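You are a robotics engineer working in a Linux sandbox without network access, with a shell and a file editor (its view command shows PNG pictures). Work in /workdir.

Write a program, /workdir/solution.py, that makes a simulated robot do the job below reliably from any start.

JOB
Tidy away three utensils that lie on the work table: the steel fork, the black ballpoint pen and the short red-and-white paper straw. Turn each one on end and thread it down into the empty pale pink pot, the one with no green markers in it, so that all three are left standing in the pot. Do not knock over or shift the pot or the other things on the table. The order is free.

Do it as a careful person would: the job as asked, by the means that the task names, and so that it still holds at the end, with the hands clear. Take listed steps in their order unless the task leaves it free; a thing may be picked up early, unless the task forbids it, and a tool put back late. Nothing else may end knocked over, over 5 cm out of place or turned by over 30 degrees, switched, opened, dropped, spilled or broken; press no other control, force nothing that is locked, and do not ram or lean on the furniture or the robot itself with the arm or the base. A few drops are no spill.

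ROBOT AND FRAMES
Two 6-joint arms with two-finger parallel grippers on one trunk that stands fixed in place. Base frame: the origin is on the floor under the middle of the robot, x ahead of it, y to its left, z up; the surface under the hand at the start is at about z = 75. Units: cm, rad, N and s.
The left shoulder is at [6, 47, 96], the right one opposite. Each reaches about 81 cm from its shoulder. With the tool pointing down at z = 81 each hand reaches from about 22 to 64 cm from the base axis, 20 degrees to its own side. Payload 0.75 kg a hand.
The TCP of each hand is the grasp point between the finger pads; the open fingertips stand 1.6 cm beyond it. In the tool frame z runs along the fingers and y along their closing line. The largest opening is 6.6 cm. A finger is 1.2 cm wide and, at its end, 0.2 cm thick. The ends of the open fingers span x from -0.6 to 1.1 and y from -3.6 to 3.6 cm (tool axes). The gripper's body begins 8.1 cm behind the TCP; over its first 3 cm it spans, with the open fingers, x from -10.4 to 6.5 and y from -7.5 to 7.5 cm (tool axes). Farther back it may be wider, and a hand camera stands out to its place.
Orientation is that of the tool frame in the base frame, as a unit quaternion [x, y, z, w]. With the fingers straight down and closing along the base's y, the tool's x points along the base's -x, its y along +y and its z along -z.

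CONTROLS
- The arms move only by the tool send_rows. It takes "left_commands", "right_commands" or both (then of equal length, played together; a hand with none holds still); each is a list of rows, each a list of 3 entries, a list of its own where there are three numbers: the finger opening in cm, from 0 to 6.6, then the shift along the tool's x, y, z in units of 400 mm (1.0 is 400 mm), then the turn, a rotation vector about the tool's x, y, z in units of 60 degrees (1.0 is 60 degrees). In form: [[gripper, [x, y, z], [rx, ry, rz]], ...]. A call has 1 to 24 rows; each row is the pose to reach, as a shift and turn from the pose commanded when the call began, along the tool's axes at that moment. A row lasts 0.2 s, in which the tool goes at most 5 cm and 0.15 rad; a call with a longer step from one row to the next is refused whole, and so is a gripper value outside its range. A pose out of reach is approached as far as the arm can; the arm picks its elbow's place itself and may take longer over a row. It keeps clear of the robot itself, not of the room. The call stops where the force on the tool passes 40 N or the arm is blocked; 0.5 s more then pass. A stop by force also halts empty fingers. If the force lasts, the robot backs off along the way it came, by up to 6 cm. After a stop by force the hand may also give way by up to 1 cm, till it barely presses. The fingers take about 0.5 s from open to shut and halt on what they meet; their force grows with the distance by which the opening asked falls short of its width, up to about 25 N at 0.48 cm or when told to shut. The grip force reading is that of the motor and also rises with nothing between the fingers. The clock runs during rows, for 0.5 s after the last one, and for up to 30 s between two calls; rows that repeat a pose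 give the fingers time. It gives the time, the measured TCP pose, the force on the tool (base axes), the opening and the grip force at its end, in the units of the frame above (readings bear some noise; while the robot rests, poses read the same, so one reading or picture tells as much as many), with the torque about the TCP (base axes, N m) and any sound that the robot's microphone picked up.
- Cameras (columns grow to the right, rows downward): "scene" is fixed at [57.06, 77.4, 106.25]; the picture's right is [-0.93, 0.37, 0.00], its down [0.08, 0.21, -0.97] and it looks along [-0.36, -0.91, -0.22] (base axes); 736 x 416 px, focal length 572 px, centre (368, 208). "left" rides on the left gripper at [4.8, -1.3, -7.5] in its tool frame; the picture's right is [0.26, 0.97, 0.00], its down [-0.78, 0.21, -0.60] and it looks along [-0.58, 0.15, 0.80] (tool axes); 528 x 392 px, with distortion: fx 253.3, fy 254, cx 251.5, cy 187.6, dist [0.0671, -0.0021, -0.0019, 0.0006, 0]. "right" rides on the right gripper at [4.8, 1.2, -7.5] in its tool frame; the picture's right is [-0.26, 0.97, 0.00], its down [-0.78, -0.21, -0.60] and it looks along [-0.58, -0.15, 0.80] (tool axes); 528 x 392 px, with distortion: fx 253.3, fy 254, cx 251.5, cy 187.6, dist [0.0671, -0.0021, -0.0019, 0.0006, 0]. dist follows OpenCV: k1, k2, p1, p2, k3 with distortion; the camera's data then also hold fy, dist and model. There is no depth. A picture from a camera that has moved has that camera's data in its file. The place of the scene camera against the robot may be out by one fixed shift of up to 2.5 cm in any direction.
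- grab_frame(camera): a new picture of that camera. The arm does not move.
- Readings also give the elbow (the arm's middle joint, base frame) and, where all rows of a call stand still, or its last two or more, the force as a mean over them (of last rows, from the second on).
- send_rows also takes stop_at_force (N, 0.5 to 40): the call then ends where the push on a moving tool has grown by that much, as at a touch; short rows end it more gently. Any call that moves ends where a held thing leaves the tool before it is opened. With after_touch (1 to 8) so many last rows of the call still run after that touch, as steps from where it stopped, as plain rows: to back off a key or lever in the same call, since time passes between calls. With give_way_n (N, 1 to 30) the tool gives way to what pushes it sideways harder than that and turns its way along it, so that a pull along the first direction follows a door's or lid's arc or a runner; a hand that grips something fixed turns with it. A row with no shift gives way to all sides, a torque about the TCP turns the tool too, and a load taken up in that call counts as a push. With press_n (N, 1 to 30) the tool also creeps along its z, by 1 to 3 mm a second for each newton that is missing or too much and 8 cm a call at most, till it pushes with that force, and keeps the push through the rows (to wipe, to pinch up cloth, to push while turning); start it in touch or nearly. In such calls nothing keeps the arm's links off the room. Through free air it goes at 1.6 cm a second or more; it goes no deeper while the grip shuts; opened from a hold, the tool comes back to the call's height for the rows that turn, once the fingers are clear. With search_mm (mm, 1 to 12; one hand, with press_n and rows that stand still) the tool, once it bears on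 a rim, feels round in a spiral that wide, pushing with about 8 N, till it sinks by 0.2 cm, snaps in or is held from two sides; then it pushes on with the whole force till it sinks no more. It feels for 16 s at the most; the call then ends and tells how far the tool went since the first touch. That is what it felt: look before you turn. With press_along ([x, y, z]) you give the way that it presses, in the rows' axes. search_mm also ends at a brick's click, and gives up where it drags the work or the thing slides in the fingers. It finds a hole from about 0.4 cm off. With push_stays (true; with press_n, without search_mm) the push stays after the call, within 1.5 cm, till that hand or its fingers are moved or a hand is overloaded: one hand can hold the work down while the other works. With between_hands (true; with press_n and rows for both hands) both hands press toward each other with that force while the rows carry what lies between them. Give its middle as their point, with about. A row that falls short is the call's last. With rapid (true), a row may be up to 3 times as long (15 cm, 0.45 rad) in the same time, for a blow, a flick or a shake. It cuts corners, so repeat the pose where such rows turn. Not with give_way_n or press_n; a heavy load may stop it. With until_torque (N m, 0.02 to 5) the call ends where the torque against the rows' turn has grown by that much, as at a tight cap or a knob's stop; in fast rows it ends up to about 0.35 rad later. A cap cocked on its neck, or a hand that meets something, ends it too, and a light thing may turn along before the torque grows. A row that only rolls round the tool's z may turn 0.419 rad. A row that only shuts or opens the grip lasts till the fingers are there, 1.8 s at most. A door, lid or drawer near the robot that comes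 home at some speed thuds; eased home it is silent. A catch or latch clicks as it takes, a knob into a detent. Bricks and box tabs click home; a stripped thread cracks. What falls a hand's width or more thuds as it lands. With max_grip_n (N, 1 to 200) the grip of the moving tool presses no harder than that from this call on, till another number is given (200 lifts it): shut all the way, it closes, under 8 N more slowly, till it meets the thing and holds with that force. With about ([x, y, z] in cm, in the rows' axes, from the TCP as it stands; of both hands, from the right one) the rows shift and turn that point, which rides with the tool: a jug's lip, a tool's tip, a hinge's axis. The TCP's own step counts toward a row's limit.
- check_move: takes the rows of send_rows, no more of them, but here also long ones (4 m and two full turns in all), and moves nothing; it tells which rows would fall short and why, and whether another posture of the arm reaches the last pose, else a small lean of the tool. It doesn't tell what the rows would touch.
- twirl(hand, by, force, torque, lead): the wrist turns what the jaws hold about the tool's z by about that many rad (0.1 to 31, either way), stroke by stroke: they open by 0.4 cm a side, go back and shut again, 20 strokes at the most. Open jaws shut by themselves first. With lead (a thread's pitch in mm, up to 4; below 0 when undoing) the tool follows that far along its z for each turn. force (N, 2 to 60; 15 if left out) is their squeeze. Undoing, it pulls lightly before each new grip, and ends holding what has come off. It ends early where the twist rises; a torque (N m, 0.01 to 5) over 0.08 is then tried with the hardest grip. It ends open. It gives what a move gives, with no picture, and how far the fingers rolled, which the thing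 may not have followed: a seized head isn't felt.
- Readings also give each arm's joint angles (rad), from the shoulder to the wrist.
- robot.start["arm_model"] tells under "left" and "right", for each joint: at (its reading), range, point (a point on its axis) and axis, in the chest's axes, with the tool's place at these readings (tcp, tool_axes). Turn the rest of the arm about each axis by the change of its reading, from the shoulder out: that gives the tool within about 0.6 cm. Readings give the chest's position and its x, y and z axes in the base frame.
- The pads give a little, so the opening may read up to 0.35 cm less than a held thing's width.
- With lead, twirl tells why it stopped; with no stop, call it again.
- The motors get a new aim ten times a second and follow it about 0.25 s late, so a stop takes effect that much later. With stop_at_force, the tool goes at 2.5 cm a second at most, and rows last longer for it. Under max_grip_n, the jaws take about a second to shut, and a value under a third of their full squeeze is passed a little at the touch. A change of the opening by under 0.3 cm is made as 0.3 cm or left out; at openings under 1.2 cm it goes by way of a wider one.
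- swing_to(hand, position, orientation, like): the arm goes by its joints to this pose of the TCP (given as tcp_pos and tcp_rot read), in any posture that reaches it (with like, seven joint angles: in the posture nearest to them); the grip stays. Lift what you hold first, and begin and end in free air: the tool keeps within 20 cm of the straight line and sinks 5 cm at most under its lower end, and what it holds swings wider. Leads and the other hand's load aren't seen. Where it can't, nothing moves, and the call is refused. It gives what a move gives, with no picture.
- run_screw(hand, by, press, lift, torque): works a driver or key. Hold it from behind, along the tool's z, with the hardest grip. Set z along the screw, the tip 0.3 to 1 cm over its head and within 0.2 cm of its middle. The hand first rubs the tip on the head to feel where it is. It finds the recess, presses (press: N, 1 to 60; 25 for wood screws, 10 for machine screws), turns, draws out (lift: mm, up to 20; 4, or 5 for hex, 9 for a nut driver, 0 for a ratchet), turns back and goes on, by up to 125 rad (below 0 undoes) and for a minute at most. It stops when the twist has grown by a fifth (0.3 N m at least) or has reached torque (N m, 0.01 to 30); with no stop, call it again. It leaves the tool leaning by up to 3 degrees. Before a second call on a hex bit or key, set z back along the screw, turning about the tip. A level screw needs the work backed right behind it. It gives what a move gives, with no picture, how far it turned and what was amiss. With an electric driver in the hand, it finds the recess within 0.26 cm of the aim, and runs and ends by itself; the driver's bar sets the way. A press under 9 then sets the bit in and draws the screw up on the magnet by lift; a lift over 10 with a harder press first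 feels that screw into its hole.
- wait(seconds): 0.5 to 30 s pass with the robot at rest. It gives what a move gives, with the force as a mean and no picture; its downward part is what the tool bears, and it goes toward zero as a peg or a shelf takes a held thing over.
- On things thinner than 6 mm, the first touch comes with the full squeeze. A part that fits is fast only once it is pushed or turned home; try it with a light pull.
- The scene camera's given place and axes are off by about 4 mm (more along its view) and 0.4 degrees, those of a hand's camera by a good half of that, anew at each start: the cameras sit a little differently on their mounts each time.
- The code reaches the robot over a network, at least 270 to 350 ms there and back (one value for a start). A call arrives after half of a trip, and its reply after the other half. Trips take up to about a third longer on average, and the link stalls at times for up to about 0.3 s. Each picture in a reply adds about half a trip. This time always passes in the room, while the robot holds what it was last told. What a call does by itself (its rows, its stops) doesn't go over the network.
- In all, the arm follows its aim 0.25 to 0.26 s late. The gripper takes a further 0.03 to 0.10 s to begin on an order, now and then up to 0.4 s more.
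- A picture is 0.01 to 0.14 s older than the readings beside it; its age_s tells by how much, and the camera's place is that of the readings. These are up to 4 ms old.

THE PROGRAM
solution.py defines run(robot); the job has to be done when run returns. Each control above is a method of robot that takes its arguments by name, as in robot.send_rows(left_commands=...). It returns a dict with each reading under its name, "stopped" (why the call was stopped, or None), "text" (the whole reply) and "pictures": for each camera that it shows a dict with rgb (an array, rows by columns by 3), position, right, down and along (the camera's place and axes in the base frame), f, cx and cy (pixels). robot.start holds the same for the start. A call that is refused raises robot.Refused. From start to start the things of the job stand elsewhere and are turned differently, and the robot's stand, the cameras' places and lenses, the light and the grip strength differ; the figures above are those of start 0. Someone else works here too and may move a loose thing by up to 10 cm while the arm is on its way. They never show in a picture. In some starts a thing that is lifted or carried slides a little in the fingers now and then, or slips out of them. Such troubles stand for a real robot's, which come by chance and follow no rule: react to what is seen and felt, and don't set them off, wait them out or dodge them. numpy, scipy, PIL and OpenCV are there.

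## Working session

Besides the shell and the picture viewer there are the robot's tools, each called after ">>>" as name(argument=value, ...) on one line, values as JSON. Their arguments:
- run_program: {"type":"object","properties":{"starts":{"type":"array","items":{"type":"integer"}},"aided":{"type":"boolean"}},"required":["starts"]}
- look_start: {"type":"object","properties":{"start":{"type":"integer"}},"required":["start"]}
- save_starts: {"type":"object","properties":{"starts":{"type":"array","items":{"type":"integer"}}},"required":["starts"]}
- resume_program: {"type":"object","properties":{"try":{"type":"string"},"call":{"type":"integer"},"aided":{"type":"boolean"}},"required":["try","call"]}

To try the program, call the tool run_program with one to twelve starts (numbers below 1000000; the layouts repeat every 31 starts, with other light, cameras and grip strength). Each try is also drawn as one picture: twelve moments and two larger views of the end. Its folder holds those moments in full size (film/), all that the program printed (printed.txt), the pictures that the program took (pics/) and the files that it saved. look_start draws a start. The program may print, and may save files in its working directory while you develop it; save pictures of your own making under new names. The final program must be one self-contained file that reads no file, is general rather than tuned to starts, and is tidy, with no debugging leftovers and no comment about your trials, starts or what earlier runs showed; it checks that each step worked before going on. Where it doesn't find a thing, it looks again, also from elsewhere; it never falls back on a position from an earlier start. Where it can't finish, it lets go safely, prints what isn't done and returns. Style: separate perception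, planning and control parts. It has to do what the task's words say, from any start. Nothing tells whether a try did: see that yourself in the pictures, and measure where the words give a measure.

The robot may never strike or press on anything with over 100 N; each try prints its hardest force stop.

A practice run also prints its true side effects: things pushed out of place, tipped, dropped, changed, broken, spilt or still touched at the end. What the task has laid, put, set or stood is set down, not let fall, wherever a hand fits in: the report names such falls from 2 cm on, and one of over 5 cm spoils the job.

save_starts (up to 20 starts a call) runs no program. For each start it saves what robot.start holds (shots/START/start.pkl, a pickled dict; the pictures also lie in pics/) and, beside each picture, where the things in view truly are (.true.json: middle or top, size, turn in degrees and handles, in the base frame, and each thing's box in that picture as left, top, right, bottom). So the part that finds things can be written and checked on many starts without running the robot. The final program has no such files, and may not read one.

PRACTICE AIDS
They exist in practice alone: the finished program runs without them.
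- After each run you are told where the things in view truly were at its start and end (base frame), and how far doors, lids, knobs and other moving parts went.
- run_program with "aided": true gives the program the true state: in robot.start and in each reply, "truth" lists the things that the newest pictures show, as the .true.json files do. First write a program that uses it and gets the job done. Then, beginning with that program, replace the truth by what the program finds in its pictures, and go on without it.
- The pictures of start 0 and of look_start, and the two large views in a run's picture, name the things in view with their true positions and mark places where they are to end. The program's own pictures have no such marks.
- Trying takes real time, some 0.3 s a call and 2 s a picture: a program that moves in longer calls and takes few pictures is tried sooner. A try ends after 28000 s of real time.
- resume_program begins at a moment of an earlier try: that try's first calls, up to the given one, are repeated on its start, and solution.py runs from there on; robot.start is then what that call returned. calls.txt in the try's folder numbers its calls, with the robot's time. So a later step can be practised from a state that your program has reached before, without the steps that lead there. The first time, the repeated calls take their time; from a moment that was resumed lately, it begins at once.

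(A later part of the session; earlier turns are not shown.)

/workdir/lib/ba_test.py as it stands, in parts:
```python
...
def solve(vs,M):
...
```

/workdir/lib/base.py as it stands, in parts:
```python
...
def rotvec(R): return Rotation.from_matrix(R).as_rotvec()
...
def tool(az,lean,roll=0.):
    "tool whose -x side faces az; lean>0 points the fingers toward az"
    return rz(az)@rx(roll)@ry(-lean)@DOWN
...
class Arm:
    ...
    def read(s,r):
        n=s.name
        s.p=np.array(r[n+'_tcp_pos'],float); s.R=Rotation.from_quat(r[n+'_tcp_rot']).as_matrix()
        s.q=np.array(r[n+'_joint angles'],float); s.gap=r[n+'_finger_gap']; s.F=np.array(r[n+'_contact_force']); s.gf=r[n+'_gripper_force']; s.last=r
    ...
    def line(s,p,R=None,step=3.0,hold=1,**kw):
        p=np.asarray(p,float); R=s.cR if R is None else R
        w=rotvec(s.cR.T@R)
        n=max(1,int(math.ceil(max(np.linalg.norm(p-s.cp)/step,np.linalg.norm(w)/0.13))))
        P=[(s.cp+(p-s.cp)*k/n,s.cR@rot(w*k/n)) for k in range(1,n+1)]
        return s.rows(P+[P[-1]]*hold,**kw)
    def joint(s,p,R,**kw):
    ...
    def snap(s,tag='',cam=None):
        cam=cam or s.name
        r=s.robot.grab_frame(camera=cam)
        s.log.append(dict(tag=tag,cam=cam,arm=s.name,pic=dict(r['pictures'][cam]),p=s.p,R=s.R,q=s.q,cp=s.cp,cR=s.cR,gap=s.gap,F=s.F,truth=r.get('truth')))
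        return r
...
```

```bash
cd /workdir; cat > /tmp/a.py <<'E'
import sys,pickle; sys.path.insert(0,'lib')
from base import *
np.set_printoptions(suppress=True,linewidth=200)
for n in('left','right'):
  A=[]
  for s in range(31):
    st=pickle.load(open(f'shots/{s}/start.pkl','rb')); p=st['pictures'][n]
    R=Rotation.from_quat(st[n+'_tcp_rot']).as_matrix()
    m=R.T@(p['position']-np.array(st[n+'_tcp_pos'])); C=R.T@np.array([p['right'],p['down'],p['along']]).T
    dark=(p['rgb'].max(2)<60).astype(np.uint8); nl,lab=cv2.connectedComponents(cv2.morphologyEx(dark,cv2.MORPH_OPEN,np.ones((3,3))))
    a=lab==lab[200,100]; b=lab==lab[250,370] if n=='left' else lab==lab[200,430]
    if n=='right': a=lab==lab[250,160]
    a[:,230:]=0;b[:,:290]=0
    ya,xa=np.nonzero(a); yb,xb=np.nonzero(b)
    i=np.argmax(xa-ya); j=np.argmax(-xb-yb)
    A.append(np.r_[m,np.degrees(rotvec(C)),xa[i],ya[i],xb[j],yb[j]])
  A=np.array(A); print(A[:10].round(2)); print(np.median(A,0).round(3),(1.48*np.median(abs(A-np.median(A,0)),0)).round(3))
E
python3 /tmp/a.py
```

```text
[[  4.82  -1.16  -7.46 -31.28 -23.76  72.45 174.   114.   332.   155.  ]
 [  4.74  -1.12  -7.45 -31.14 -23.97  72.49 163.   111.   335.   154.  ]
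 [  4.84  -1.29  -7.48 -31.04 -23.96  72.33 164.   111.   338.   148.  ]
 [  4.76  -1.17  -7.5  -31.21 -23.91  72.45 166.   105.   340.   149.  ]
 [  4.77  -1.39  -7.47 -31.05 -24.    72.54 174.   111.   344.    75.  ]
 [  4.66  -1.34  -7.47 -31.23 -24.07  72.4  163.   110.   335.   153.  ]
 [  4.73  -1.37  -7.46 -31.18 -24.    72.41 165.   106.   338.   151.  ]
 [  4.65  -1.31  -7.49 -31.06 -23.99  72.43 169.   110.   337.   152.  ]
 [  4.77  -1.14  -7.46 -31.2  -23.84  72.53 170.   108.   369.   125.  ]
 [  4.79  -1.42  -7.47 -31.05 -23.95  72.4  163.   115.   329.   157.  ]]
[  4.787  -1.249  -7.468 -31.146 -23.968  72.43  167.    111.    335.    154.   ] [0.081 0.125 0.013 0.084 0.082 0.06  4.44  4.44  4.44  4.44 ]
[[  4.71   1.19  -7.58 -25.7  -33.16 100.78 229.     0.   331.   107.  ]
 [  4.79   1.14  -7.63 -25.66 -33.45 100.72 169.   149.   342.   104.  ]
 [  4.67   1.26  -7.58 -25.64 -33.36 100.69 169.   150.   339.   106.  ]
 [  4.78   1.2   -7.58 -25.77 -33.41 100.76 167.   155.   315.    98.  ]
 [  4.75   1.37  -7.64 -25.67 -33.37 100.85 229.     0.   333.   106.  ]
 [  4.84   1.31  -7.58 -25.71 -33.47 100.88 169.   153.   349.   106.  ]
 [  4.79   1.36  -7.56 -25.74 -33.49 100.74 229.     0.   334.   116.  ]
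 [  4.85   1.3   -7.65 -25.53 -33.42 100.85 166.   155.   344.   109.  ]
 [  4.77   1.15  -7.61 -25.73 -33.35 100.89 171.   157.   340.   114.  ]
 [  4.78   1.34  -7.61 -25.61 -33.41 100.82 229.     0.   330.   118.  ]]
[  4.748   1.245  -7.592 -25.654 -33.398 100.813 173.    149.    336.    109.   ] [ 0.082  0.084  0.026  0.069  0.071  0.094 10.36  11.84   5.92   4.44 ]
```

```bash
cd /workdir; cat > exp/e3.py <<'E'
def run(robot):
    log=[]
    L=Arm(robot,'left',log); Rr=Arm(robot,'right',log)
    D=math.radians
    L.joint(np.array([34,35,100.]),tool(0,0))
    Rr.joint(np.array([38,-35,100.]),tool(0,0))
    L.joint(np.array([30,38,86.]),tool(D(-90),D(-30)))
    Rr.joint(np.array([32,-36,86.]),tool(D(-90),D(-30)))
    for a in (L,Rr):
        for g in (6.6,5.5,4.5,3.5,2.5,1.5,0.8,0):
            a.line(a.cp,grip=g,hold=3); a.snap('gap')
        a.line(a.cp,grip=6.6,hold=3)
    L.joint(np.array([34,25,100.]),tool(0,0))
    Rr.joint(np.array([38,-35,100.]),tool(0,0))
    L.joint(np.array([36,5,97.]),tool(0,0))
    L.line(L.cp,grip=0.8,hold=3); L.snap('side')
    Rr.joint(np.array([36,-12,97.]),tool(D(90),D(40))); Rr.snap('side')
    L.joint(np.array([36,5,97.]),tool(D(-90),0)); L.snap('side'); Rr.snap('side')
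    L.snap('scene','scene')
    pickle.dump(log,open('log.pkl','wb'))
E
cat lib/base.py exp/e3.py > solution.py
```

```text
(no output)
```

>>> run_program(starts=[8])

```text
start 8: the program ran to its end; ended at 73 s after 49 calls; force stops 0; side effects: none; picture: runs/005_start8/film.png
truly, at the start (base frame, cm): fork middle [45.1, -13.5, 75.8], turned 0.0 degrees; pot top [24.3, 2.6, 75.7], turned 100.0 degrees; ballpoint pen middle [37.0, 16.1, 75.4], turned 41.0 degrees; paper straw middle [58.7, 4.9, 75.6], turned 48.0 degrees; pen pot middle [24.3, 2.6, 79.4], turned 100.0 degrees; used glove middle [54.1, 19.8, 76.4]; scent menu middle [57.0, 19.7, 75.1], turned -88.0 degrees; record card middle [54.8, -8.6, 75.1], turned -88.0 degrees; metal sheet middle [58.3, 12.4, 75.0], turned -89.0 degrees; instruction card middle [58.5, 6.3, 75.2], turned -90.0 degrees; scent menu middle [59.0, 7.0, 75.1], turned -91.0 degrees; ink pad middle [51.0, 47.5, 75.8], turned -90.0 degrees; jigger middle [67.3, -10.2, 79.3], turned -90.0 degrees; mixing glass middle [74.1, 19.6, 83.2], turned -90.0 degrees; scent strip middle [68.2, 4.1, 75.2], turned 95.0 degrees; spray button middle [67.5, -34.4, 85.4], slid to -0.0 (shut 0.0, open 0.4)
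truly, at the end (base frame, cm): fork middle [45.1, -13.5, 75.8], turned 0.0 degrees; pot top [24.3, 2.6, 75.7], turned 100.0 degrees; ballpoint pen middle [37.0, 16.1, 75.4], turned 41.0 degrees; paper straw middle [58.7, 4.9, 75.6], turned 48.0 degrees; pen pot middle [24.3, 2.6, 79.4], turned 100.0 degrees; record card middle [54.8, -8.6, 75.1], turned -88.0 degrees; used glove middle [54.1, 19.8, 76.4]; instruction card middle [58.5, 6.3, 75.2], turned -90.0 degrees; scent menu middle [59.0, 7.0, 75.1], turned -91.0 degrees; metal sheet middle [58.3, 12.4, 75.0], turned -89.0 degrees; scent menu middle [57.0, 19.7, 75.1], turned -88.0 degrees; jigger middle [67.3, -10.2, 79.3], turned -90.0 degrees; scent strip middle [68.2, 4.1, 75.2], turned 95.0 degrees; scent strip middle [72.7, 3.3, 75.0], turned 98.0 degrees; mixing glass middle [74.1, 19.6, 83.2], turned -90.0 degrees; wick middle [77.0, 7.1, 81.8], turned -90.0 degrees
truly, parts that move: spray button slides from 0 (shut) to 4 (open) mm: -0 at the start, -0 to -0 on the way, -0 at the end; dial turns from 0 (shut) to 355 (open) degrees: 0 at the start, 0 to 0 on the way, 0 at the end
```

```bash
cd /workdir; python3 -c "
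import cv2,numpy as np,pickle
log=pickle.load(open('runs/005_start8/log.pkl','rb'))
print([(e['cam'],e['gap']) for e in log])
g=lambda i:(255*(log[i]['pic']['rgb'][...,::-1]/255.)**0.6).astype(np.uint8)
cv2.imwrite('v/a.png',np.vstack([np.hstack([g(i) for i in r]) for r in ((0,3,7),(17,18,19))]))
"
```

```text
[('left', 6.6), ('left', 5.5), ('left', 4.5), ('left', 3.5), ('left', 2.5), ('left', 1.5), ('left', 0.8), ('left', 0.0), ('right', 6.6), ('right', 5.5), ('right', 4.5), ('right', 3.5), ('right', 2.5), ('right', 1.5), ('right', 0.8), ('right', 0.0), ('left', 0.76), ('right', 6.58), ('left', 0.76), ('right', 6.58), ('scene', 0.76)]
```

View /workdir/v/a.png

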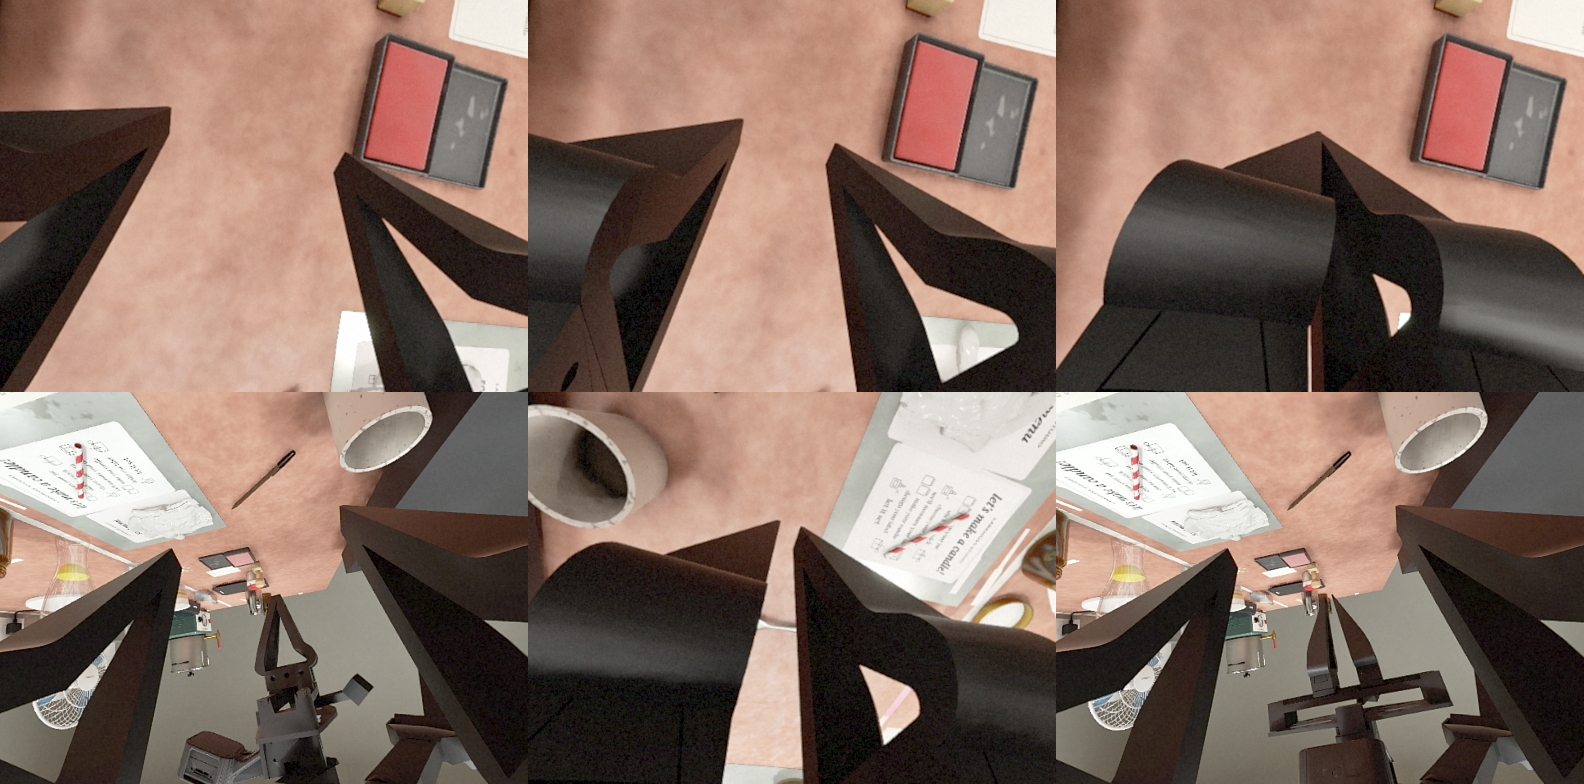

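```bash
cd /workdir; cat > /tmp/a.py <<'E'
import sys,pickle; sys.path.insert(0,'lib')
from base import *
from scipy.optimize import minimize
np.set_printoptions(suppress=True,linewidth=200)
log=pickle.load(open('runs/005_start8/log.pkl','rb'))[:16]
D=[]
for e in log:
    p=e['pic']; K=np.array([[p['f'],0,p['cx']],[0,p['fy'],p['cy']],[0,0,1]])
    im=cv2.undistort(p['rgb'],K,np.array(p['dist'])); m=(im.max(2)<95).astype(np.uint8)
    care=np.ones_like(m)
    if e['cam']=='left': care[:200,345:]=1-(cv2.dilate(((log[7]['pic']['rgb'].max(2)<110)).astype(np.uint8),np.ones((15,15)))[:200,345:]); m[:90]=0
    m=cv2.morphologyEx(m,cv2.MORPH_OPEN,np.ones((3,3)))
    C=e['R'].T@np.array([p['right'],p['down'],p['along']]).T; c=np.array([4.77,-1.27,-7.47] if e['cam']=='left' else [4.77,1.27,-7.59])
    D.append((m,care,K,C,c,e['gap'],e['cam'],im))
def parts(z):
    A=[(z[0],0,1.6),(z[1],0,1.6),(z[0],.2,1.6),(z[1],.2,1.6),(z[2],z[4],-4),(z[3],z[4],-4),(z[2],z[5],-4),(z[3],z[5],-4)]
    B=[(z[6]+z[8]*math.cos(a),y,z[7]+z[8]*math.sin(a)) for a in np.radians([-60,-20,20,60,100]) for y in (z[9],z[10])]
    Cc=[(x,y,zz) for x,zz in ((z[11],-4),(z[2],-4),(z[12],-7),(z[13],-7)) for y in (z[14],z[15])]
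    return [np.array(A),np.array(B),np.array(Cc)]
def render(z,d):
    m,care,K,C,c,gap,cam,_=d; o=np.zeros_like(m); dc=z[16:19] if cam=='left' else z[19:22]
    for P in parts(z):
        for sg in(1,-1):
            Q=P.copy(); Q[:,1]=sg*(Q[:,1]+gap/2); h=(Q-c-dc)@C; h[:,2]=np.maximum(h[:,2],0.3); h=h@K.T
            cv2.fillConvexPoly(o,cv2.convexHull((h[:,:2]/h[:,2:]*16).astype(np.int32)),1,shift=4)
    return o
def cost(z):
    s=0
    for d in D:
        o=render(z,d); s+=((d[0]>o)*d[1]).sum()+0.35*((d[0]<o)*d[1]).sum()
    return s/1000+((z[16:22]/0.2)**2).sum()*0.3
z=np.r_[-.6,.6,-2,2,.3,2,1.3,-3.7,1.2,.5,2.9,2,1.5,-2,.6,2.9,np.zeros(6)]
best=cost(z)
for step in (0.3,0.15,0.08,0.04,0.02):
    for it in range(6):
        imp=False
        for i in range(len(z)):
            for sg in(1,-1):
                while True:
                    t=z.copy(); t[i]+=sg*step; c=cost(t)
                    if c<best: best,z,imp=c,t,True
                    else: break
        if not imp: break
print(best,z.round(2))
ims=[]
for i in (0,3,6,8,12,15):
    im=(255*(D[i][7][...,::-1]/255.)**0.6).astype(np.uint8).copy(); cv2.drawContours(im,cv2.findContours(render(z,D[i]),cv2.RETR_LIST,cv2.CHAIN_APPROX_NONE)[0],-1,(0,255,0),1); ims.append(im)
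cv2.imwrite('v/a.png',cv2.resize(np.vstack([np.hstack(ims[:3]),np.hstack(ims[3:])]),None,fx=0.8,fy=0.8,interpolation=cv2.INTER_AREA))
E
time python3 /tmp/a.py
```

```text
221.59214999999998 [ 0.19  1.   -1.66  2.41  0.45  2.09  2.06 -6.71  9.79  4.4   4.4   2.59  1.65 -4.64  0.56  4.81  0.   -0.07  0.28  0.46 -0.19 -0.22]
real	0m7.225s
user	0m7.238s
sys	0m0.117s
```

View /workdir/v/a.png

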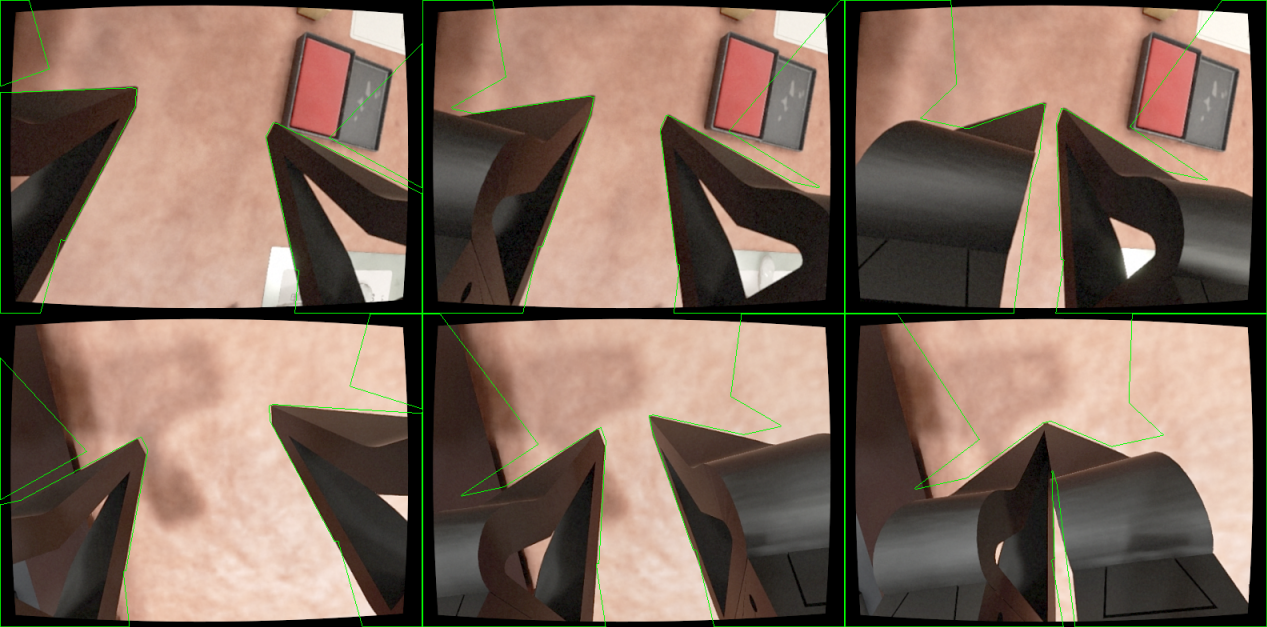

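```bash
cd /workdir; python3 - <<'E'
s=open('/tmp/a.py').read()
s=s.replace("    m=cv2.morphologyEx(m,","""    else: care[:330,:130]=cv2.dilate((log[15]['pic']['rgb'].max(2)<0).astype(np.uint8),np.ones((3,3)))[:330,:130]; care[:150,:200]=0
    care*=cv2.erode(cv2.undistort(np.ones_like(m),K,np.array(p['dist'])),np.ones((7,7)))
    if e['cam']=='left': care[:110]=1; care*=cv2.erode(cv2.undistort(np.ones_like(m),K,np.array(p['dist'])),np.ones((7,7))); care[:180,350:]=0
    m=cv2.morphologyEx(m,""")
s=s.replace("z=np.r_[-.6,.6,-2,2,.3,2,1.3,-3.7,1.2,.5,2.9,2,1.5,-2,.6,2.9,np.zeros(6)]","z=np.r_[.2,1,-1.6,2.4,.45,2.1,1.8,-3.7,1.0,.5,2.6,2,1.5,-2,.6,2.9,np.zeros(6)]").replace("((z[16:22]/0.2)**2).sum()*0.3","((z[16:22]/0.15)**2).sum()*0.5").replace("+0.35*","+0.5*")
open('/tmp/a.py','w').write(s)
E
python3 /tmp/a.py
```

```text
41.4565 [ 0.06  0.96 -2.06  2.08  0.59  2.64  1.2  -4.59  1.34  1.05  2.97  2.36  1.92 -2.67  0.62  2.61 -0.06 -0.11  0.19  0.3  -0.15  0.2 ]
```

View /workdir/v/a.png

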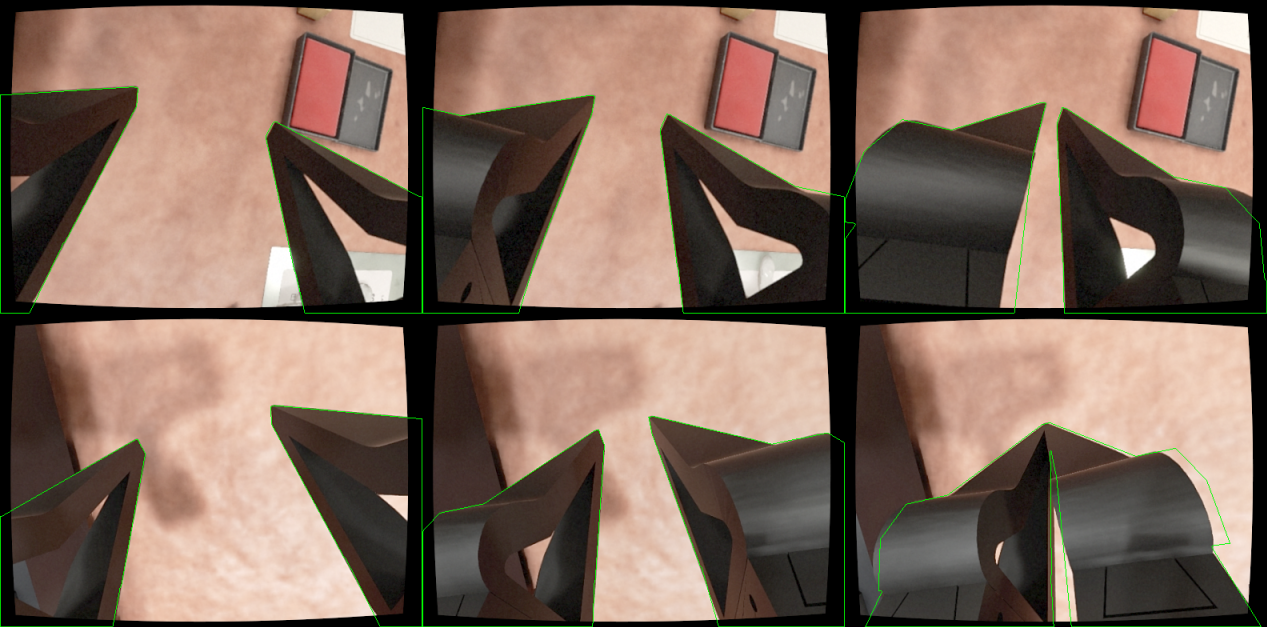

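```bash
cd /workdir; cat > /tmp/b.py <<'E'
import json,numpy as np
def tri(obs):
    A=np.zeros((3,3));b=np.zeros(3)
    for s,u,v in obs:
        j=json.load(open(f'shots/{s}/pics/000_scene.json'))
        d=np.array(j['along'])+(u-j['cx'])/j['f']*np.array(j['right'])+(v-j['cy'])/j['f']*np.array(j['down']); d/=np.linalg.norm(d)
        M=np.eye(3)-np.outer(d,d); A+=M; b+=M@j['position']
    return np.linalg.solve(A,b).round(1)
print('top left-arm side',tri([(16,650,163),(2,500,187),(12,610,166),(1,569,137),(20,543,184),(26,701,174),(14,661,309),(24,403,122),(25,425,171),(9,501,143)]))
print('bottom',tri([(2,500,211),(12,608,194),(1,566,166),(14,661,341),(24,401,147),(9,499,169)]))
print('top right-arm side',tri([(16,37,146),(20,70,304),(26,128,196),(0,306,165),(6,377,143),(7,281,140),(21,443,137),(10,156,171),(27,221,163)]))
E
python3 /tmp/b.py
```

```text
top left-arm side [18.7 59.1 83.2]
bottom [17.9 60.5 76.6]
top right-arm side [ 17.4 -61.1  83. ]
```

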